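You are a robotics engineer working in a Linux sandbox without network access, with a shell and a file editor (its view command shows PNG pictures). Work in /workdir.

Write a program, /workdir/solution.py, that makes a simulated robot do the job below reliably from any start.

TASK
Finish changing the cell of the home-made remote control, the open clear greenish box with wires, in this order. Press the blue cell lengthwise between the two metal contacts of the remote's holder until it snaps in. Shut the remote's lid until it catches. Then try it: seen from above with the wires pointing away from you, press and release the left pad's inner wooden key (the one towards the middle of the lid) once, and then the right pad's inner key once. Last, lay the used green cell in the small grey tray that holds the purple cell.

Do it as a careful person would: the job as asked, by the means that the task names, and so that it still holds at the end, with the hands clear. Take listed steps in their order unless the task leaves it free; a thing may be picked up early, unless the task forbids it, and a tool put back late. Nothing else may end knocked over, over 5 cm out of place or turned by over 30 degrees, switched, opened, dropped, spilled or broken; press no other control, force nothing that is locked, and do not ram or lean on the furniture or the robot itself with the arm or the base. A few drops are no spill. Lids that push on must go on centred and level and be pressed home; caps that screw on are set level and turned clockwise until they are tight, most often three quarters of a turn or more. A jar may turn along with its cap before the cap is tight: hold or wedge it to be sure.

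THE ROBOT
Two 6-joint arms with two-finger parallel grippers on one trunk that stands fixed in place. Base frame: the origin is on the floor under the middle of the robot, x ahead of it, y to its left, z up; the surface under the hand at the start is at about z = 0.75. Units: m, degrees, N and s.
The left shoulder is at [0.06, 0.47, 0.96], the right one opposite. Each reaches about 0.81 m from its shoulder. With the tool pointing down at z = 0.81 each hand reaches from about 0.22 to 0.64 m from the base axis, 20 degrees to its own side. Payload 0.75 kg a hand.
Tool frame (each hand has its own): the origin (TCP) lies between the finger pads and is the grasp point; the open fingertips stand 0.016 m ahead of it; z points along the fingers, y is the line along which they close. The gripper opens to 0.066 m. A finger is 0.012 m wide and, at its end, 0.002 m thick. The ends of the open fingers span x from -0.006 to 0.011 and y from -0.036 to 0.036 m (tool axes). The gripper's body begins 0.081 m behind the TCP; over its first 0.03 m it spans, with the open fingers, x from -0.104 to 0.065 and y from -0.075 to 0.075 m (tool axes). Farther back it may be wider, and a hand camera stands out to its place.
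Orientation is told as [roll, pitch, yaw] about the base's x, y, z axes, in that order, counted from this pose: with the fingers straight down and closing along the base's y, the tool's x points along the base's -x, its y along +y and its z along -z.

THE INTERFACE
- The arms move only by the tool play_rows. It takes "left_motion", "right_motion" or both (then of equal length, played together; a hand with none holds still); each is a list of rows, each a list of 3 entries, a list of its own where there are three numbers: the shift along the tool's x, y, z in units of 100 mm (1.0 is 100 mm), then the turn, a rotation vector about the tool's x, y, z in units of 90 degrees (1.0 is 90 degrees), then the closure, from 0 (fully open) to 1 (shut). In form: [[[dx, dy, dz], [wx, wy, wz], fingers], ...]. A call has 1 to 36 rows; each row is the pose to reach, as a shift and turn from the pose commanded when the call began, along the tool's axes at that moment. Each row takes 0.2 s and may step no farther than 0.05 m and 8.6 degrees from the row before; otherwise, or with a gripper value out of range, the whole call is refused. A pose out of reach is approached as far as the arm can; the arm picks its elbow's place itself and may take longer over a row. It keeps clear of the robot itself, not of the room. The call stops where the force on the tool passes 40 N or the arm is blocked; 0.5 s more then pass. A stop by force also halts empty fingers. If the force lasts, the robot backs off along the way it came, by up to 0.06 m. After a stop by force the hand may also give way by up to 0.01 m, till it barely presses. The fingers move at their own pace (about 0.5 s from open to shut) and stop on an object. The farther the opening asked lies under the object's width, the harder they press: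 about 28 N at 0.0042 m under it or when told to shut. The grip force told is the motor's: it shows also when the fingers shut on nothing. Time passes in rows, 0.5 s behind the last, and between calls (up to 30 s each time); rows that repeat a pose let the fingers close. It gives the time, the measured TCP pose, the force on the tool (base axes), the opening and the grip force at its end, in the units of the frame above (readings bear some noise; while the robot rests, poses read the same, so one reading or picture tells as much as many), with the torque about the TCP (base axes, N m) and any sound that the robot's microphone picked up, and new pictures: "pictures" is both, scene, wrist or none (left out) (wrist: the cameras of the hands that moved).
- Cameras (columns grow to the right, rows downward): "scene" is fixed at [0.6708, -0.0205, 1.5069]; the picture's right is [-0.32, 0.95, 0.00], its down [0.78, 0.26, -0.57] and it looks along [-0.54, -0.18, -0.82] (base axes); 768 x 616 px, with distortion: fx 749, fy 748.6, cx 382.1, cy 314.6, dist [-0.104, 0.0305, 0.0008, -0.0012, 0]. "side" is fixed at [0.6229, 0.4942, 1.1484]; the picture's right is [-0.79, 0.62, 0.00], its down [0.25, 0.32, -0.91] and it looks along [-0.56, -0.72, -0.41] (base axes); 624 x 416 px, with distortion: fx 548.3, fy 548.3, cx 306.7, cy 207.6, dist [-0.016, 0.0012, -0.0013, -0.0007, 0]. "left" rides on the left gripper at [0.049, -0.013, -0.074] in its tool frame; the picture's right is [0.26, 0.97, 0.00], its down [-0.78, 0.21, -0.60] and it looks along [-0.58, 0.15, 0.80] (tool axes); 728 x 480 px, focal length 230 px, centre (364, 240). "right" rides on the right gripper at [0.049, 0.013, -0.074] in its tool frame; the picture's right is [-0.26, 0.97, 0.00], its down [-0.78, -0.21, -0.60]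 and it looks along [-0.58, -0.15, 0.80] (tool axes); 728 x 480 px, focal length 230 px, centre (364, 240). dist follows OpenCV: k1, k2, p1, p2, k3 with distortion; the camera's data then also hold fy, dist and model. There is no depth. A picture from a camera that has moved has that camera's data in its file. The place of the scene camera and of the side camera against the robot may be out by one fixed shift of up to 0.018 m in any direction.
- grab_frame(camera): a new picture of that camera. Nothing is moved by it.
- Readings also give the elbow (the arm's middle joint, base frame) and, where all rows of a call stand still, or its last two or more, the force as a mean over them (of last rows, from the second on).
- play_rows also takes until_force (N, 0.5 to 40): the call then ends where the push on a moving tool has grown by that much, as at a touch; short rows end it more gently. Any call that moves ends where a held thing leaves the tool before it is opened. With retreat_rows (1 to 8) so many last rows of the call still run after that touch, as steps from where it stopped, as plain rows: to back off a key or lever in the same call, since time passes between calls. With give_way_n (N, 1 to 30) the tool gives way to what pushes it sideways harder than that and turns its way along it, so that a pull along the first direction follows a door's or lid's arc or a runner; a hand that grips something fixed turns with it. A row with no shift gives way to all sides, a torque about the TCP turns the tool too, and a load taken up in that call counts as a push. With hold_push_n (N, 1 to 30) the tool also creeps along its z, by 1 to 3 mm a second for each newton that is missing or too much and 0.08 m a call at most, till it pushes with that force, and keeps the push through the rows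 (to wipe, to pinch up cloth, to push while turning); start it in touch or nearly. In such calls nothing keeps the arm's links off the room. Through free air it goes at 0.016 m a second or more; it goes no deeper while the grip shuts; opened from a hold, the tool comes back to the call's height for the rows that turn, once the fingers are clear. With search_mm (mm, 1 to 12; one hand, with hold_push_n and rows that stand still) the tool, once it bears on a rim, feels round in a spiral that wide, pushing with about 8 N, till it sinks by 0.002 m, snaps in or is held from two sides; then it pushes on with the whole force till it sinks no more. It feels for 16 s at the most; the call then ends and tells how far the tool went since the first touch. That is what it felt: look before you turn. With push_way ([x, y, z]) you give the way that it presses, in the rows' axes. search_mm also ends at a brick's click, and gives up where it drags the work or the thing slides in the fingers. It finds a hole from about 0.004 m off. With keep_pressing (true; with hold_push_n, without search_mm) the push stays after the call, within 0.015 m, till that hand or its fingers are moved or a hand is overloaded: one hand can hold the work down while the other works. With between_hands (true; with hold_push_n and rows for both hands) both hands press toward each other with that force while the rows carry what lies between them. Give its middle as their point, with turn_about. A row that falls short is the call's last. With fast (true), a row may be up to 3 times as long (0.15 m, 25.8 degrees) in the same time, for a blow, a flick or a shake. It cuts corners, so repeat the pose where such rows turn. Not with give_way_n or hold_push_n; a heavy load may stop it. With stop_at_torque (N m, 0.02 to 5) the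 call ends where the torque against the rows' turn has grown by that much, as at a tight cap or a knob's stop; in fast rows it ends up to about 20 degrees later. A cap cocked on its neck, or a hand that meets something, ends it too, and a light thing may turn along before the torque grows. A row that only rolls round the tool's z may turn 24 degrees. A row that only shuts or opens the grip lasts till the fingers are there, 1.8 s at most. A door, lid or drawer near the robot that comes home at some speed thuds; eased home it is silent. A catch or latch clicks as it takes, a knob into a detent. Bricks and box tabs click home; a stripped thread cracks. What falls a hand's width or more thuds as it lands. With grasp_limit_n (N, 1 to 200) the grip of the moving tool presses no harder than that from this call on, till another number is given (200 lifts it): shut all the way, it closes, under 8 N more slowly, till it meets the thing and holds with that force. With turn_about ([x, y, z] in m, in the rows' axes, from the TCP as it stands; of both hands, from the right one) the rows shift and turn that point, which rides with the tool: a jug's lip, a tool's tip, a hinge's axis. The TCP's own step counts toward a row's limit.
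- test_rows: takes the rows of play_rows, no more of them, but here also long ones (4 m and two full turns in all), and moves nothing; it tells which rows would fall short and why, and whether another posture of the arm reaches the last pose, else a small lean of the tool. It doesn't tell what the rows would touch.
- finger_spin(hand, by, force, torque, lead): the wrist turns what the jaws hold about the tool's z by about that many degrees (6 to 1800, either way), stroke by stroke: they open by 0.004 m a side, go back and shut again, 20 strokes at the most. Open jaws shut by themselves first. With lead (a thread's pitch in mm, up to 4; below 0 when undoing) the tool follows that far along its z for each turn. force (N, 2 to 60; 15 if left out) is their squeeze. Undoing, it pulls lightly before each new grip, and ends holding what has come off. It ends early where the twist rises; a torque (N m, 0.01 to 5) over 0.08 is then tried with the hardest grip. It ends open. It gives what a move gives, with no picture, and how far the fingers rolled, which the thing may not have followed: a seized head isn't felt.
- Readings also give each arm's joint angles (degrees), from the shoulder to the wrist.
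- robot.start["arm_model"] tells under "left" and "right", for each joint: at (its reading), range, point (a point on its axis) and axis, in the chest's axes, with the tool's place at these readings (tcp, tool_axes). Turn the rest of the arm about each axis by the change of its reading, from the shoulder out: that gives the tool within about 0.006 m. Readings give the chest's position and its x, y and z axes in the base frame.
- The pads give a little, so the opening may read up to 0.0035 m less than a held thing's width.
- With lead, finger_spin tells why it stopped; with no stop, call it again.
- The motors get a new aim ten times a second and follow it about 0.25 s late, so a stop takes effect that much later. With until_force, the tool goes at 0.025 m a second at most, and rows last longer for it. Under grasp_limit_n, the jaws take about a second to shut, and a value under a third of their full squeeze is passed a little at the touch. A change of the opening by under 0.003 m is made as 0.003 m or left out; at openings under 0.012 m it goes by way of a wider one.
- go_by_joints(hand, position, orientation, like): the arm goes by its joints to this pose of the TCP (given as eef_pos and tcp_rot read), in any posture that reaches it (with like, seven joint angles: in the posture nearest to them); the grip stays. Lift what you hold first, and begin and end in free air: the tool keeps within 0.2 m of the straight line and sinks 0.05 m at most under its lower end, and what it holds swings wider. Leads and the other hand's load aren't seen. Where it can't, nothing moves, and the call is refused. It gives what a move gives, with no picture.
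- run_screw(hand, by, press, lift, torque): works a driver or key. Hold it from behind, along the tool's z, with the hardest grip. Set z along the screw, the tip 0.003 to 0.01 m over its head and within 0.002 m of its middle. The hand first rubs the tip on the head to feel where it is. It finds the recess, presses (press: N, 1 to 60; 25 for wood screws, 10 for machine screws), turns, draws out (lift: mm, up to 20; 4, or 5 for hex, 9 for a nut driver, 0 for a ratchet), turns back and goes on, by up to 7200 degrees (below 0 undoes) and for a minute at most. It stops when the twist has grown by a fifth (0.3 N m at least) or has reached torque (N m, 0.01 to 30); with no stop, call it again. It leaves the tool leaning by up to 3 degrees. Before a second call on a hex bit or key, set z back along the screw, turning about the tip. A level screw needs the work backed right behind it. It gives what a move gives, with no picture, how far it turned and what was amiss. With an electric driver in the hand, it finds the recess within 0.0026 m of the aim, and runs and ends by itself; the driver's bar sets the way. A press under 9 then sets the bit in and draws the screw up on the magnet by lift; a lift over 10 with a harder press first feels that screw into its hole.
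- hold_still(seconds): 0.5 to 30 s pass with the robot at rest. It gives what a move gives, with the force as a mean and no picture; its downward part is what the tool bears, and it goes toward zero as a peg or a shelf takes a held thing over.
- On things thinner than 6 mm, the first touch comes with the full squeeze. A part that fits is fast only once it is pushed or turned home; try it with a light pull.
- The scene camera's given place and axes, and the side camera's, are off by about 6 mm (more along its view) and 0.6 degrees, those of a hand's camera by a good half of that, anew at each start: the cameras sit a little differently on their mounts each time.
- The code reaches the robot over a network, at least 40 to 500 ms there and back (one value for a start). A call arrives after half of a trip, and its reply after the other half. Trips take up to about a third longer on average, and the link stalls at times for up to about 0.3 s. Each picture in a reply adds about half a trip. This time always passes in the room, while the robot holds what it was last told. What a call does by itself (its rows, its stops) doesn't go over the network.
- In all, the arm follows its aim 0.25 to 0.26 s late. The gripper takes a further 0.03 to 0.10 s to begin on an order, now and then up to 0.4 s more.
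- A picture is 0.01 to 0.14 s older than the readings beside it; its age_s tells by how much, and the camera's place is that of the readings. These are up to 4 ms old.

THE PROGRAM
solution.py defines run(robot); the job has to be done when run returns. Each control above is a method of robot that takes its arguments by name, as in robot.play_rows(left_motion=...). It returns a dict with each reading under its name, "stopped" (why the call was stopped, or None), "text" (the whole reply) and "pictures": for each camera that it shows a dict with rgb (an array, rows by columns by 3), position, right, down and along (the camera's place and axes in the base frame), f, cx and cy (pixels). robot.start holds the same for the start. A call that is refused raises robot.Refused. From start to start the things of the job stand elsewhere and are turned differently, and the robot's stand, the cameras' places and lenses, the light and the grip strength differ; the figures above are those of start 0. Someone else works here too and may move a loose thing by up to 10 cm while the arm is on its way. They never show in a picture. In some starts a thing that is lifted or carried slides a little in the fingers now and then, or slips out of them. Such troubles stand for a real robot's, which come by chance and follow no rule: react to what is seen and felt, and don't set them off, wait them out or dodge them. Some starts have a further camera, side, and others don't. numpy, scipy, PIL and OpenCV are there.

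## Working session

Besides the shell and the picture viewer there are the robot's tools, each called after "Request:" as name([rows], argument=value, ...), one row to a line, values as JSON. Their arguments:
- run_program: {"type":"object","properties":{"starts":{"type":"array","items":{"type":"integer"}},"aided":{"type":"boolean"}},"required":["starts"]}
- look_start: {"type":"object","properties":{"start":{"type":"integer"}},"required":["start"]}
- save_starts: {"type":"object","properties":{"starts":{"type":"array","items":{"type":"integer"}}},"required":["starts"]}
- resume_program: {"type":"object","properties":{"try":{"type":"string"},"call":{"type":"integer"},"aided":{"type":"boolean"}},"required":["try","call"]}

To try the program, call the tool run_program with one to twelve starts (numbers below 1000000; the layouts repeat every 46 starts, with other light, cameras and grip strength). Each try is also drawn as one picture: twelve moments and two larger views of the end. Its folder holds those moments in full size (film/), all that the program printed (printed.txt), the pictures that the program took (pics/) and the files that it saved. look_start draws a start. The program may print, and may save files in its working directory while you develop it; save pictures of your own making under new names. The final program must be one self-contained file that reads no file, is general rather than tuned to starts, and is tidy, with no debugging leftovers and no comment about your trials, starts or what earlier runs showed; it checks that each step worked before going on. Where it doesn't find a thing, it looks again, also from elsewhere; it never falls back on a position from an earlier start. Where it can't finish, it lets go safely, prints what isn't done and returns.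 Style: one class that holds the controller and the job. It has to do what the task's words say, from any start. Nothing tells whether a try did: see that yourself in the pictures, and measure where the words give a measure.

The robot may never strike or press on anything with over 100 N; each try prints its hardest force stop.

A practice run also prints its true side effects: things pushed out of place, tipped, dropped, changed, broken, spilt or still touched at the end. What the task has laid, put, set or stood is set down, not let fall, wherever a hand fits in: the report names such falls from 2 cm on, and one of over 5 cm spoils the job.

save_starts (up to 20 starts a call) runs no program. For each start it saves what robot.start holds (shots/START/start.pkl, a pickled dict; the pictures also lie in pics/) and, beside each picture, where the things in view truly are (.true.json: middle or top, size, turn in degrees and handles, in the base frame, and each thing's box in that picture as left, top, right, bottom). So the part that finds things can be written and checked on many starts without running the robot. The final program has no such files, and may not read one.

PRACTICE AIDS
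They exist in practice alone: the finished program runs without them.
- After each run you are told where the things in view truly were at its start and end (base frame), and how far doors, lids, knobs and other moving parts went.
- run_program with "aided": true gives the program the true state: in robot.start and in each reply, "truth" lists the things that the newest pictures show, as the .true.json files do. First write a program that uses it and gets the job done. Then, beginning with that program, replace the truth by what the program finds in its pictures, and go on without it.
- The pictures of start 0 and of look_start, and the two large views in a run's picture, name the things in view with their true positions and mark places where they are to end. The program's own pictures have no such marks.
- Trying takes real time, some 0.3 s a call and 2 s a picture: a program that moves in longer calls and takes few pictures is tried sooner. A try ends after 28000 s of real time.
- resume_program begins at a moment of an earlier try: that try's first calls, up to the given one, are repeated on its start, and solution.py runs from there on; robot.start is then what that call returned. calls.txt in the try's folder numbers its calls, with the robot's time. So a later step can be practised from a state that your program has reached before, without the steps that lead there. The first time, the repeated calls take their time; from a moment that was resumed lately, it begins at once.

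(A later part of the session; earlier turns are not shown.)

```bash
cd /workdir; ls; ls runs | tail -20; wc -l src/*
```

```text
__pycache__
arm.py
ba.pkl
ba.py
base.py
build.sh
c1.py
c2.py
c3.py
c4.py
c5.py
c6.py
dbg.py
e3.py
e4.py
e5.py
ed.py
fing2.py
geo.py
lg.py
lib.py
lid.pkl
m0.py
mkmodels.py
model.pkl
old
picks.pkl
pics
red.py
refine.log
refine.py
refine2.py
res.py
rlid.py
rtray.py
runs
s1.py
s10.py
s2.py
s3.py
s4.py
s5.py
s6.py
s7.py
s8.py
s9.py
sheet.py
shots
show.py
shutviews.pkl
solution.py
src
start0
t1.py
t2.py
t3.py
t4.py
t5.py
t6.py
t7.py
t8.py
t9.py
tray.pkl
v
views.pkl
views.py
vis.py
x1.py
x2.py
010_start2
010_start22
010_start9
011_start2
012_start1
013_start1
013_start12
013_start13
013_start2
013_start22
013_start28
014_start1
015_start1
016_start1
016_start12
016_start22
016_start28
016_start31
016_start7
016_start9
   56 src/10_geometry.py
   90 src/20_pictures.py
   60 src/25_fingers.py
  113 src/30_cells.py
  184 src/35_align.py
   51 src/37_models.py
   79 src/38_models.py
  109 src/40_arm.py
   85 src/50_plan.py
  630 src/60_job.py
 1457 total
```

```bash
cd /workdir; cat src/60_job.py
```

```text
# ---------------------------------------------------------------- the controller and the job

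NAMES = {'remote': 'the remote', 'tray': 'the tray', 'blue': 'the blue cell', 'green': 'the green cell'}
OUTLOOKS = ((0.36, 0.13, 0), (0.5, 0.14, 0), (0.42, 0.2, 150), (0.34, 0.03, -80))
TRIES = 6


class CellChange:
    """Changes the remote's cell. A step that meets a setback raises RuntimeError and is begun anew."""

    def __init__(self, robot):
        self.robot = robot
        self.arms = []
        start = robot.start
        for name in HANDS:
            model = start['arm_model'][name]
            shoulder, elbow, wrist, tcp = (np.array(model['point'] + [model['tcp']]) + start['chest position'])[[1, 3, 5, 7]]
            mount = inv(view_of(start['pictures'][name]).pose) @ tool_pose(start[name + '_eef_pos'], start[name + '_tcp_rot'])
            self.arms.append(SimpleNamespace(
                name=name, side=np.sign(shoulder[1]), shoulder=shoulder, upper=norm(elbow - shoulder), fore=norm(wrist - elbow),
                hand=norm(tcp - wrist), closure=0.0, told_mount=mount, mount=mount, parked=False, held=None,
                lag=np.radians([[-0.15, 0.4, 0.4, -0.3, -0.2, -0.1], [0.15, 2.8, 0.6, 0.3, 0.2, 0.1]])))
        self.outlooks = [(camera, None) for camera in ('scene', 'side') if camera in start['pictures']]
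        self.outlooks += [(arm, tool_pose((x, y * arm.side, 0.97), (0, 0, yaw * arm.side)))
                          for x, y, yaw in OUTLOOKS for arm in self.arms]
        self.next_outlook = {name: cycle(self.outlooks) for name in NAMES}
        self.places, self.rests = {}, {}
        self.lid, self.loaded, self.heard = LID_OPEN, False, ''
        self.read(start)

    # ------------------------------------------------------------ moving

    def read(self, reply):
        for arm in self.arms:
            arm.at = tool_pose(reply[arm.name + '_eef_pos'], reply[arm.name + '_tcp_rot'])
            arm.opening, arm.joints = reply[arm.name + '_opening'], list(reply[arm.name + '_joint angles'])
        self.heard += reply.get('heard') or ''
        return reply

    def take_over(self, arm):
        """Makes the commanded pose, from which rows are counted, a known one."""
        arm.aim = arm.at
        angles = Rotation.from_matrix(arm.at[:3, :3] @ DOWN).as_euler('xyz', degrees=True)
        self.read(self.robot.go_by_joints(hand=arm.name, position=arm.at[:3, 3].tolist(), orientation=angles.tolist(),
                                          like=arm.joints))

    def play(self, arm, aims, gap=None):
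        """Commands these poses one after the other, with the fingers gap apart; gives why that was stopped, if it was."""
        if gap is not None:
            arm.closure = float(np.clip(1 - gap / OPEN_GAP, 0, 1))
        aims, arm.parked = list(aims), False
        while aims:
            rows, last, back = [], arm.aim, inv(arm.aim)
            while aims and len(rows) < 36 and norm(rotvec(back @ last)) < 2.8:
                step = inv(last) @ aims[0]
                parts = np.ceil(max(norm(step[:3, 3]) / 0.045, norm(rotvec(step)) / 0.14))
                last = aims.pop(0) if parts <= 1 else last @ rigid(step[:3, 3] / parts, rotvec(step) / parts)
                row = back @ last
                rows.append([(row[:3, 3] * 10).tolist(), (rotvec(row) * 2 / np.pi).tolist(), arm.closure])
            arm.aim = last
            reply = self.read(self.robot.play_rows(**{arm.name + '_motion': rows}, pictures='none'))
            if reply['stopped'] or any('out of reach' in key for key in reply):
                self.take_over(arm)
            if reply['stopped'] and (arm.held or 'left the tool' not in reply['stopped']):
                return reply['stopped']
        return None

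    def move(self, arm, *goals, pace=0.03, gap=None):
        """Takes the tool through the goals and learns from where it lands how far its joints lag."""
        aims, travel = aims_for(arm, way_through(arm, arm.at, goals, pace))
        stopped = self.play(arm, [pose_of(arm, q) for q in aims + aims[-1:]], gap)
        if stopped:
            raise RuntimeError(f'the {arm.name} arm was stopped ({stopped})')
        seen = joints_of(arm, arm.at) - joints_of(arm, arm.aim)
        for joint in np.nonzero(np.abs(travel) > 0.01)[0]:
            way = int(travel[joint] < 0)
            arm.lag[way, joint] += 0.5 * np.clip(seen[joint] - arm.lag[way, joint], -0.01, 0.01)

    def set_gap(self, arm, gap):
        self.play(arm, [arm.aim] * 3, gap)

    def rise(self, arm, height):
        """Draws the hand back along its fingers till their tips are this high over the table."""
        missing = TABLE + height - carry(arm.at, TIP)[2]
        if missing > 0.006:
            self.move(arm, leaned(arm, arm.at @ rigid((0, 0, missing / arm.at[2, 2]))), pace=0.012)

    def park(self, arm):
        if not arm.parked:
            self.rise(arm, HOVER)
            self.move(arm, tool_pose((0.3, 0.42 * arm.side, 1.0), (0, 0, 0)), pace=0.04, gap=OPEN_GAP)
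            arm.parked = True

    def travel(self, arm, goal, gap=None):
        """Goes to a pose clear of the remote's lid, with the other arm out of the way; a held cell is watched on the way."""
        for other in self.arms:
            if other is not arm:
                self.park(other)
        self.rise(arm, CARRY_HEIGHT if arm.held else min(HOVER, carry(goal, TIP)[2] - TABLE))
        goals = route(arm, goal, max(gap or 0, arm.opening), self.obstacles(), self.lid_middle())
        if not arm.held:
            return self.move(arm, *goals, gap=gap)
        poses = way_through(arm, arm.at, goals, 0.018)
        for first in range(0, len(poses), 6):
            if first:
                self.look(arm)
            self.move(arm, *poses[first:first + 6], pace=0.02)

    def lid_middle(self):
        return carry(self.places.get('remote', np.eye(4)), lid_point(self.lid, 0.04, 0))

    def obstacles(self):
        if 'remote' not in self.places:
            return PLATFORM
        return np.vstack([PLATFORM, carry(self.places['remote'], np.vstack([BOX_POINTS, carry(lid_pose(self.lid), LID_POINTS)]))])

    def approach(self, arm, name, goal, lifts, tolerance, gap=None):
        """Closes in on a thing by stages and looks again at each; goal(lift) is the tool's pose by its latest place.

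        The hand always arrives from above, since it rests firmly only after a move down. The tolerance is along its axes.
        """
        stage, lead = 0, []
        for _ in range(len(lifts) + 7):
            if stage == 0:
                self.travel(arm, goal(lifts[0]), gap)
            else:
                self.move(arm, *map(goal, [*lead, lifts[stage]]), pace=0.008)
            self.track(arm, name)
            miss, lead = carry(inv(arm.at) @ goal(lifts[stage]), TIP) - TIP, []
            if norm(miss) > 0.01 + lifts[stage] / 4:
                stage = 0
            elif stage + 1 < len(lifts):
                stage += 1
            elif all(np.abs(miss) < tolerance):
                return
            else:
                tolerance, lead = 1.4 * tolerance, [lifts[stage] + 0.008]
        raise RuntimeError(f'the hand did not settle at {NAMES[name]}')

    def push(self, arm, contact, force):
        """Goes on to the pose contact, presses the remote with a force and comes back in one call; gives what was heard."""
        down = way_between(arm, arm.at, contact, 0.004)
        back = way_between(arm, contact, leaned(arm, rigid((0, 0, 0.012)) @ arm.at), 0.008)
        aims, turn = aims_for(arm, down + back)[0], len(aims_for(arm, down)[0])
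        give = give_of(arm, joints_of(arm, contact), -force * self.places['remote'][:3, 2])
        aims[turn:turn] = [aims[turn - 1] + share * give for share in (0.25, 0.5, 0.75, 1, 1, 1, 0.5)]
        earlier = len(self.heard)
        if self.play(arm, [pose_of(arm, q) for q in aims + aims[-1:]]):
            self.move(arm, back[-1], pace=0.008)
        return self.heard[earlier:]

    # ------------------------------------------------------------ looking

    def grab(self, camera):
        return view_of(self.robot.grab_frame(camera=camera)['pictures'][camera])

    def look(self, arm):
        """A picture of the hand's camera; it also tells how a held cell lies in the fingers now."""
        view = arm.view = self.grab(arm.name)
        arm.at = view.tool = view.pose @ arm.told_mount
        view.pose = view.tool @ inv(arm.mount)
        mask_fingers(view, arm.mount, arm.opening)
        if arm.held:
            self.check_grip(arm, view)
            mask_out(view, cell_outline(view, arm.mount @ arm.held.cell)[0])
        return view

    def calibrate(self, arm):
        """Finds how the camera sits on the hand by looking at the fingers against a wall."""
        gaps = (OPEN_GAP, 0.03)
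        for pitch, yaw in ((-55, 0), (-65, 35), (-45, -25)):
            self.move(arm, tool_pose((0.45, 0.3 * arm.side, 1.05), (0, pitch, yaw * arm.side)), pace=0.04)
            views = []
            for gap in gaps:
                self.set_gap(arm, gap)
                views.append(self.grab(arm.name))
            mount, share = fit_mount(views, gaps, arm.told_mount)
            if share > 0.75:
                arm.mount = mount
                return

    def find(self, view, name):
        """Seeks a thing in a picture, first where it was; notes its place and tells whether it was found."""
        known = self.places.get(name)
        place = self.find_cell(view, name, known) if name in HUES else self.find_model(view, name, known)
        if place is not None:
            self.places[name] = place
        return place is not None

    def find_cell(self, view, colour, known):
        if known is None:
            return next(iter(cells_in(view, colour)), None)
        level = level_cell(known[:3, 3], known[:3, 0] * (1, 1, 0))
        place, share, visible = fit_cell([view], colour, level, (0.004, 0.004, 0.007, 0.06, 0.1))
        if share < 0.75 or visible < 0.3:
            others = [other for other in cells_in(view, colour) if norm(other[:3, 3] - known[:3, 3]) < 0.15]
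            if others:
                place = others[0]
            elif share < 0.5 or visible < 0.3:
                return None
        return level_cell(place[:3, 3], place[:3, 0] * np.sign(place[:3, 0] @ known[:3, 0]))

    def find_model(self, view, name, known):
        def rated(place, score):
            if name == 'tray':
                score += 0.17 if has_colour(view, place @ rigid(PURPLE_AT), 'purple') else -0.17
            return place, score * (abs(place[2, 3] - TABLE) < 0.06 and place[2, 2] > 0.7)

        model = TRAY if name == 'tray' else remote_model(self.lid)
        if name == 'remote' and self.lid > LID_AJAR:
            view = without_cell(view, 'blue')
        found = [] if known is None else [rated(*align(view, model, known, [0.006] * 3 + [0.03] * 3, (0.003, 0.0015, 0.0007)))]
        if not found or found[0][1] < 0.55:
            found.append(search(view, model, [place for place, _ in found], rated))
        place, score = max(found, key=lambda one: one[1] + 0.1 * (one is found[0]))
        return place if score > 0.48 else None

    def track(self, arm, name):
        if not self.find(self.look(arm), name):
            del self.places[name]
            raise RuntimeError(f'{NAMES[name]} is not where it was')
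        return self.places[name]

    def survey(self, name):
        """Seeks a thing from one outlook after another, going on where the last search for it left off."""
        for camera, pose in islice(self.next_outlook[name], len(self.outlooks)):
            if pose is None:
                for arm in self.arms:
                    self.park(arm)
            else:
                self.travel(camera, reachable(camera, pose), OPEN_GAP)
            if self.find(self.grab(camera) if pose is None else self.look(camera), name):
                return
        raise RuntimeError(f'{NAMES[name]} was not found')

    def handiest(self, name, points, across=(1, 0, 0)):
        """The arm that works most easily at these points of a thing, and the side for its camera: across or opposite."""
        def cost(choice):
            arm, side = choice
            poses = [self.places[name] @ tip_at(point, side) for point in points]
            turn = norm(rotvec(inv(arm.at) @ poses[0]))
            return max(strain(arm, pose) + stretch(arm, pose) for pose in poses) + 0.1 * arm.parked + 0.03 * turn

        return min(((arm, np.multiply(sign, across)) for arm in self.arms for sign in (1, -1)), key=cost)

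    def hover(self, arm, name, across):
        """Looks at a thing from above, with the camera on the side across."""
        point = (*(self.places[name][:2, 3] + 0.015 * across[:2]), TABLE + HOVER)
        self.travel(arm, reachable(arm, tip_at(point, across)), OPEN_GAP)
        return self.track(arm, name)

    def inspect(self, name):
        """Finds a thing if its place is not known, and takes a close look at it, past the lid; gives the arm that looked."""
        if name not in self.places:
            self.survey(name)
        for _ in range(3):
            arm, side = self.handiest(name, [(0, 0, 0)])
            before = self.places[name]
            across = before[:3, :3] @ side
            if name == 'blue':
                away = (before[:3, 3] - self.lid_middle()) * (1, 1, 0)
                across = unit(away) if norm(away) < 0.11 else across
            if norm(self.hover(arm, name, across)[:3, 3] - before[:3, 3]) < 0.045:
                break
        self.next_outlook[name] = cycle(self.outlooks)
        return arm

    def find_plus_end(self, arm):
        """Lets the blue cell's x axis point to its plus end; looks from more sides while that is in doubt."""
        across, lead = arm.at[:3, 0], groove_lead(arm.view, self.places['blue'])
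        for turn in (0.9, -0.9, 2.0, -2.0):
            if abs(lead) < 0.1:
                place = self.hover(arm, 'blue', carry(rigid(turn=(0, 0, turn)), across))
                lead += groove_lead(arm.view, place)
        self.places['blue'] = self.places['blue'] @ rigid(turn=(0, 0, np.pi * (lead < 0)))

    # ------------------------------------------------------------ handling a cell

    def check_grip(self, arm, view):
        """Makes sure that the cell is still held well, and measures how it lies between the fingers."""
        held = arm.held
        if not 0.009 < arm.opening < 0.0145:
            self.give_up_cell(arm)
            raise RuntimeError(f'{NAMES[held.colour]} has left the fingers')
        cell, share, _ = fit_cell([view], held.colour, view.tool @ held.taken, (0.003, 0.0007, 0.0015, 0.06, 0.01))
        if share < 0.7:
            cell, share, _ = fit_cell([view], held.colour, view.tool @ held.cell, (0.008, 0.0007, 0.004, 0.2, 0.01),
                                      (16, 12, 8, 5, 3, 2))
            held.taken = inv(view.tool) @ cell if share > 0.7 else held.taken
        if share > 0.5:
< truncated lines 291-347 >
... roll), target = min(((easiest_roll(arm, self.places[name] @ place, inv(arm.held.cell), berth.gap, obstacles), place)
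                                    for place in berth.places), key=lambda one: one[0])

        def goal(lift, step=berth.way[0]):
            aside = rigid(np.multiply(berth.lead, lift > 0.02))
            pose = self.places[name] @ aside @ holding(target @ step, rigid((0, 0, lift)) @ inv(arm.held.cell), roll)
            if lift < 0.02 and strain(arm, pose) > cost + 25:
                raise RuntimeError(f'{NAMES[name]} has moved out of reach for this grip')
            return leaned(arm, pose, about=arm.held.cell[:3, 3])

        for _ in range(4):
            self.approach(arm, name, goal, berth.lifts, berth.tolerance)
            if name == 'tray' or self.ease_in(arm, [goal(0, step) for step in berth.way[1:]]):
                return self.let_go(arm, berth.gap)
        raise RuntimeError('the blue cell did not go between the contacts')

    def ease_in(self, arm, goals):
        """Slides the lowered minus end up to its contact and levels the cell; tells whether both ends are in."""
        remote = self.places['remote']
        spare = max(0, RAIL_TOP - fingertips(inv(remote) @ goals[-1], arm.opening)[:, 2].min())
        self.move(arm, *goals[:-1], rigid(spare * remote[:3, 2]) @ goals[-1], pace=0.002)
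        cell = inv(self.track(arm, 'remote')) @ arm.at @ arm.held.cell
        return abs(cell[0, 3] - SEAT[0]) < (0.003 if cell[2, 3] < 0.0175 else 0.002) and cell[2, 0] > -0.07

    def free_spot(self, view, level, arms):
        """A bare place on the table that these arms reach well."""
        points, seen, taken = bare_table(view, level)
        room = cKDTree(np.vstack([points[taken | ~seen], self.obstacles()])[:, :2]).query(points[:, :2])[0]
        far = np.max([norm(points[:, :2] - arm.shoulder[:2], axis=1) for arm in arms], axis=0)
        cost = (np.maximum(0, 0.055 - room) / 0.01) ** 2 + (np.maximum(0, far - 0.54) / 0.03) ** 2
        cost += (np.maximum(0, 0.3 - points[:, 0]) / 0.02) ** 2 + norm(points - view.pose[:3, 3], axis=1)
        return points[cost.argmin()]

    def set_down(self, arm, place):
        """Lays the held cell on the table."""
        grip = inv(arm.held.cell if arm.held.firm else arm.held.first)
        roll = easiest_roll(arm, place, grip, PICK_GAP, self.obstacles())[1]
        above, near, down = (reachable(arm, rigid((0, 0, lift)) @ holding(place, grip, roll))
                             for lift in (CARRY_HEIGHT, 0.012, -0.003))
        self.travel(arm, above)
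        self.look(arm)
        self.move(arm, near, pace=0.008)
        self.play(arm, [pose_of(arm, q) for q in aims_for(arm, way_between(arm, arm.at, down, 0.003) + [down])[0]])
        self.let_go(arm, 0.03)

    def bring(self, colour, name):
        """Takes a cell to its berth; where no one grip suits both ends of the way, it is laid down in between."""
        berths = [self.places[name] @ place for place in BERTHS[name].places]
        here, there = self.awkwardness([self.places[colour]], self.pick_gap(colour)), self.awkwardness(berths, BERTHS[name].gap)
        if (here + there).min() > here.min() + there.min() + 2.5:
            first, second = self.arms[here.min(1).argmin()], self.arms[there.min(1).argmin()]
            for arm in self.arms:
                self.park(arm)
            spot = self.free_spot(self.grab('scene'), TABLE, (first, second))
            swing = np.subtract(*(np.arctan2(*(point - second.shoulder)[1::-1]) for point in (spot, berths[0][:3, 3])))
            spot = level_cell((*spot[:2], self.places[colour][2, 3]), carry(rigid(turn=(0, 0, swing)), berths[0][:3, 0] * (1, 1, 0)))
            self.set_down(self.pick(colour, here + self.awkwardness([spot], PICK_GAP)), spot)
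            here = self.awkwardness([self.places[colour]], PICK_GAP)
        arm = self.pick(colour, here + there)
        self.put(arm, name)
        return arm

    def cell_in(self, arm, colour, name):
        """The cell's pose in the frame of the remote or the tray, both taken from the hand's last picture."""
        if not self.find(arm.view, colour):
            self.places.pop(colour, None)
            self.loaded &= colour != 'blue'
            raise RuntimeError(f'{NAMES[colour]} is not in {NAMES[name]}')
        return inv(self.places[name]) @ self.places[colour]

    # ------------------------------------------------------------ making room

    def clear_leads(self, name):
        """Looks at the remote or the tray and takes off the leads that lie in the way; gives the arm that looked."""
        for left in range(4, -1, -1):
            arm = self.inspect(name)
            crossings = leads_over(arm.view, self.places[name], CLEARINGS[name].ridges)
            if len(crossings) < 4 or not left:
                return arm
            self.pull_lead(name, crossings)

    def pull_lead(self, name, crossings):
        """Pinches a lead between its crossings and lays it down beside the thing."""
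        clearing = CLEARINGS[name]
        middle = (crossings.min(0) + crossings.max(0)) / 2
        way = unit(middle - clearing.source)
        grip = (middle - clearing.inward * way) * (1, 1, 0) + (0, 0, clearing.height)
        arm, side = self.handiest(name, [grip, grip + 0.06 * way], np.cross((0, 0, 1), way))

        def goal(lift, out=0.0):
            pose = leaned(arm, self.places[name] @ tip_at(grip + out * way + (0, 0, lift), side))
            low = fingertips(inv(self.places[name]) @ pose, clearing.gap)[:, 2].min()
            return rigid((clearing.height + lift - low) * self.places[name][:3, 2]) @ pose

        self.approach(arm, name, goal, (0.06, 0.03, 0.012, 0), mm(4, 4, 1), clearing.gap)
        self.set_gap(arm, 0)
        self.move(arm, goal(0.012), goal(0.012, 0.06), goal(-0.003, 0.065), pace=0.006)
        self.set_gap(arm, 0.02)
        self.rise(arm, HOVER)

    def uncover_cell(self):
        """Looks at the blue cell, and draws the remote forward while its lid is in the way; gives the arm that looked."""
        for left in range(2, -1, -1):
            arm, cell = self.inspect('blue'), self.places['blue']
            under = self.pick_gap('blue') == PICK_GAP and norm((cell[:3, 3] - self.lid_middle())[:2]) < 0.07
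            if not (left and under and self.awkwardness([cell], PICK_GAP).min() > 3):
                return arm
            arm, side = self.handiest('remote', [SEAT])

            def goal(lift, ahead=0.0):
                return leaned(arm, self.places['remote'] @ tip_at(SEAT + (0, ahead, lift - 0.003), side))

            self.approach(arm, 'remote', goal, (0.06, 0.03, 0.012, 0), mm(5, 3, 2), 0)
            self.move(arm, goal(0, 0.035), goal(0, 0.03), pace=0.004)
            self.rise(arm, HOVER)
            self.inspect('remote')

    # ------------------------------------------------------------ the steps of the job

    def load_cell(self):
        arm = self.clear_leads('remote')
        if not self.loaded:
            self.find_plus_end(self.uncover_cell())
            arm = self.bring('blue', 'remote')
            self.loaded = True
        cell = self.measure_cell(arm)
        for force in (12, 17, 22, 27):
            if on_holder(cell) and not ('snap' in self.heard and cell[2, 3] < SEAT[2] + 0.003):
                cell = self.measure_cell(self.press_cell(cell, force))
        if not on_holder(cell) or cell[2, 3] > SEAT[2] + (0.003 if 'snap' in self.heard else 0.0013):
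            self.loaded = False
            raise RuntimeError('the blue cell did not snap in' if on_holder(cell) else 'the blue cell lies askew on the holder')

    def measure_cell(self, arm):
        """The blue cell's pose in the remote, from two pictures taken side by side."""
        views = []
        for shift, gap in ((mm(0, 4, 20), 0.025), (mm(0, 55, 0), OPEN_GAP)):
            self.move(arm, reachable(arm, rigid(self.places['remote'][:3, :3] @ shift) @ arm.at), pace=0.012, gap=gap)
            place = self.track(arm, 'remote')
            views.append(SimpleNamespace(**{**vars(arm.view), 'pose': inv(place) @ arm.view.pose}))
            if len(views) == 1:
                cell = self.cell_in(arm, 'blue', 'remote')
        return fit_cell(views, 'blue', cell, (0.003, 0.003, 0.006, 0.2, 0.05))[0]

    def press_cell(self, cell, force):
        """Presses the cell down with the fingers a little apart, towards its raised end; gives the arm."""
        raised = np.clip(cell[2, 0] * np.sign(cell[0, 0]) * 0.2, -0.014, 0.014)
        seat = rigid(SEAT + (raised, 0, 0))
        grips = [rigid((0, 0, GRIP_DEPTH + 0.006)) @ grip for grip in GRIPS if abs(carry(grip, TIP)[0]) < 0.005]
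        costs = self.awkwardness([self.places['remote'] @ seat], PRESS_GAP, grips)
        costs += [[0.5 * arm.parked + 0.1 * norm(rotvec(inv(arm.at) @ self.places['remote'] @ grip)) for grip in grips] for arm in self.arms]
        index, choice = np.unravel_index(costs.argmin(), costs.shape)
        arm, grip = self.arms[index], grips[choice]
        roll = easiest_roll(arm, self.places['remote'] @ seat, grip, PRESS_GAP, self.obstacles())[1]

        def goal(lift):
            return leaned(arm, self.places['remote'] @ rigid((0, 0, lift)) @ holding(seat, grip, roll), PRESS_STRETCH)

        self.approach(arm, 'remote', goal, (0.035, 0.022, 0.013), mm(4, 1.5, 4), PRESS_GAP)
        self.push(arm, goal(0), force)
        return arm

    def shut_lid(self):
        self.clear_leads('remote')
        arm, side = self.handiest('remote', [lid_point(LID_OPEN, 0.06, 0.01), CATCH])
        self.raise_lid(arm, side)
        self.swing_lid(arm, side)
        for force in (10, 16, 22):
            heard = self.press(arm, side, CATCH, force)
            self.lid = 0.0
            if 'click' in heard:
                self.rise(arm, 0.06)
                self.track(arm, 'remote')
                return
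        raise RuntimeError('the lid did not catch')

    def raise_lid(self, arm, side):
        """Stands the lid up between both fingers, since a push from behind would only slide the light remote along."""
        end = self.places['remote'] @ lid_pose(np.radians(80)) @ tip_at(HINGE + mm(2, 36, 3), side, (0, -1, 0))
        hand = inv(self.places['remote']) @ leaned(arm, end, PRESS_STRETCH)
        forward = hand[:3, 1] * np.sign(hand[1, 1])

        def straddle(angle, lift=0.0):
            inner, outer = lid_point(angle, 0.036, 0.002), lid_point(angle, LID_DEPTH, LID_THICKNESS)
            gap = (inner - outer) @ forward
            point = inner - gap / 2 * forward - lift * hand[:3, 2] + 0.008 * hand[0, 2] * np.array([1, 0, 0])
            return leaned(arm, self.places['remote'] @ tip_at(point, hand[:3, 0], hand[:3, 2])), max(gap, LID_THICKNESS) + 0.002

        self.approach(arm, 'remote', lambda lift: straddle(LID_OPEN, lift)[0], (0.065, 0.035, 0), mm(4, 5, 5), 0.052)
        for angle in np.linspace(LID_OPEN, np.arctan2(-hand[2, 2], -hand[1, 2]), 6):
            pose, gap = straddle(angle)
            self.move(arm, pose, pace=0.004, gap=gap)
        self.set_gap(arm, 0.035)
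        self.rise(arm, HOVER)

    def swing_lid(self, arm, side):
        """Pushes the lid along its arc with the shut fingers."""
        def behind(angle, lift=0.0):
            return leaned(arm, self.places['remote'] @ tip_at(lid_point(np.radians(angle), 0.06, 0.01) + (0, 0, lift), side))

        start = self.track(arm, 'remote')
        self.move(arm, behind(135, 0.055), gap=0)
        self.move(arm, behind(135), pace=0.012)
        for first, last in ((125, 75), (68, 45), (38, 14)):
            self.move(arm, *(behind(angle) for angle in np.linspace(first, last, 5)), pace=0.006)
            self.lid = np.radians(last)
            if norm(self.track(arm, 'remote')[:3, 3] - start[:3, 3]) > 0.02:
                self.lid = LID_OPEN
                raise RuntimeError('the remote slid along instead of shutting')
        self.lid = np.radians(5)

    def press(self, arm, side, point, force):
        """Presses a point of the lid with the shut fingers and releases it; gives what was heard."""
        def goal(lift):
            place = self.places['remote']
            pose = leaned(arm, place @ tip_at(point + (0, 0, lift), side), PRESS_STRETCH)
            corners = fingertips(pose, 0)
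            weights = np.exp(-(corners - corners[0]) @ place[:3, 2] / 0.001)
            return rigid(carry(pose, TIP) - weights @ corners / weights.sum()) @ pose

        self.approach(arm, 'remote', goal, (0.04, 0.022, 0.011), mm(2.5, 2.5, 5), 0)
        return self.push(arm, goal(0), force)

    def try_key(self, pad):
        if 'remote' not in self.places:
            self.inspect('remote')
        arm, side = self.handiest('remote', list(INNER_KEYS.values()))
        for force in (8, 12, 16):
            if 'click' in self.press(arm, side, INNER_KEYS[pad], force):
                return
        raise RuntimeError('the key did not click')

    def store_cell(self):
        self.clear_leads('tray')
        self.inspect('green')
        arm = self.bring('green', 'tray')
        self.set_gap(arm, OPEN_GAP)
        self.track(arm, 'tray')
        if any(np.abs(self.cell_in(arm, 'green', 'tray')[:3, 3]) > mm(18, 30, 19)):
            raise RuntimeError('the green cell does not lie in the tray')

    def prepare(self):
        for arm in self.arms:
            self.take_over(arm)
            self.calibrate(arm)
            self.park(arm)

    def recover(self):
        """Lays down what is still held and lifts the hands."""
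        for arm in self.arms:
            if arm.held and arm.opening > 0.009:
                self.set_down(arm, self.rests[arm.held.colour])
            arm.held = None
            self.rise(arm, HOVER)

    def attempt(self, step):
        """Tries a step several times; gives the last setback if it never worked."""
        for again in range(TRIES):
            try:
                if again:
                    self.recover()
                return step()
            except (RuntimeError, ValueError, LookupError, cv2.error, self.robot.Refused) as error:
                setback = str(error)
                print(f'Setback: {setback}.')
        return setback

    def run(self):
        steps = [('get the arms ready', self.prepare),
                 ('press the blue cell into the holder', self.load_cell),
                 ('shut the lid', self.shut_lid),
                 ("press the left pad's inner key", lambda: self.try_key('left')),
                 ("press the right pad's inner key", lambda: self.try_key('right')),
                 ('lay the green cell in the tray', self.store_cell)]
        while steps and self.attempt(steps[0][1]) is None:
            steps.pop(0)
        self.attempt(self.recover)
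        for arm in self.arms:
            self.attempt(lambda: self.park(arm))
        print('Not done: ' + '; '.join(name for name, _ in steps) + '.' if steps else 'The job is done.')


def run(robot):
    CellChange(robot).run()
```

```bash
cd /workdir; sed -n 286,352p src/60_job.py
```

```text
        if share < 0.7:
            cell, share, _ = fit_cell([view], held.colour, view.tool @ held.cell, (0.008, 0.0007, 0.004, 0.2, 0.01),
                                      (16, 12, 8, 5, 3, 2))
            held.taken = inv(view.tool) @ cell if share > 0.7 else held.taken
        if share > 0.5:
            held.cell = inv(view.tool) @ cell
        slide = inv(held.first) @ held.cell
        if held.firm and (share < 0.35 or abs(slide[2, 0]) > 0.2 or slide[2, 3] < -0.004):
            held.firm = False
            raise RuntimeError(f'{NAMES[held.colour]} has slid in the fingers')

    def give_up_cell(self, arm):
        place = arm.at @ arm.held.cell
        self.places[arm.held.colour], arm.held = level_cell(place[:3, 3], place[:3, 0]), None

    def awkwardness(self, places, gap, grips=GRIPS):
        """For each arm and each grip, how awkward it is on a cell at the best of these places."""
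        obstacles = self.obstacles()
        return np.array([[min(easiest_roll(arm, place, grip, gap, obstacles)[0] for place in places) for grip in grips]
                         for arm in self.arms])

    def pick_gap(self, colour):
        """How far the fingers open for a cell: less where it lies in the remote."""
        inside = 'remote' in self.places and all(np.abs((inv(self.places['remote']) @ self.places[colour])[:2, 3]) < mm(50, 38))
        return BERTHS['remote'].gap if inside else PICK_GAP

    def pick(self, colour, costs):
        """Takes a cell with the arm and the grip that cost least; gives the arm."""
        index, choice = np.unravel_index(costs.argmin(), costs.shape)
        arm, grip, planned = self.arms[index], GRIPS[choice], self.places[colour]
        gap = self.pick_gap(colour)
        roll = easiest_roll(arm, planned, grip, gap, self.obstacles())[1]

        def goal(lift):
            place = self.places[colour]
            if norm(place[:3, 3] - planned[:3, 3]) > 0.045 or place[:3, 0] @ planned[:3, 0] < 0.9:
                raise RuntimeError(f'{NAMES[colour]} has moved')
            return leaned(arm, holding(place, rigid((0, 0, lift + 0.002 * (gap < PICK_GAP))) @ grip, roll))

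        self.approach(arm, colour, goal, (0.1, 0.05, 0.02, 0), mm(6, 3, 2.2), gap)
        cell = inv(arm.view.tool) @ self.places[colour]
        cell = level_cell(cell[:3, 3] * (1, 0, 1), cell[:3, 0] * (1, 0, 1), (0, 0, -1))
        self.set_gap(arm, 0)
        arm.held = SimpleNamespace(colour=colour, cell=cell, taken=cell, first=cell, firm=True)
        if gap == PICK_GAP:
            self.rests[colour] = self.places[colour]
        self.rise(arm, CARRY_HEIGHT)
        self.look(arm)
        return arm

    def let_go(self, arm, gap):
        """Opens the fingers, but not so far that they jam between the walls round them, and lifts them."""
        self.give_up_cell(arm)
        self.set_gap(arm, gap)
        if arm.opening < gap - 0.0015:
            self.set_gap(arm, 0.0148)
        self.rise(arm, 0.05)

    def put(self, arm, name):
        """Lays the held cell in the remote's holder or in the tray."""
        berth, obstacles = BERTHS[name], self.obstacles()
        (cost, roll), target = min(((easiest_roll(arm, self.places[name] @ place, inv(arm.held.cell), berth.gap, obstacles), place)
                                    for place in berth.places), key=lambda one: one[0])

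        def goal(lift, step=berth.way[0]):
            aside = rigid(np.multiply(berth.lead, lift > 0.02))
            pose = self.places[name] @ aside @ holding(target @ step, rigid((0, 0, lift)) @ inv(arm.held.cell), roll)
```

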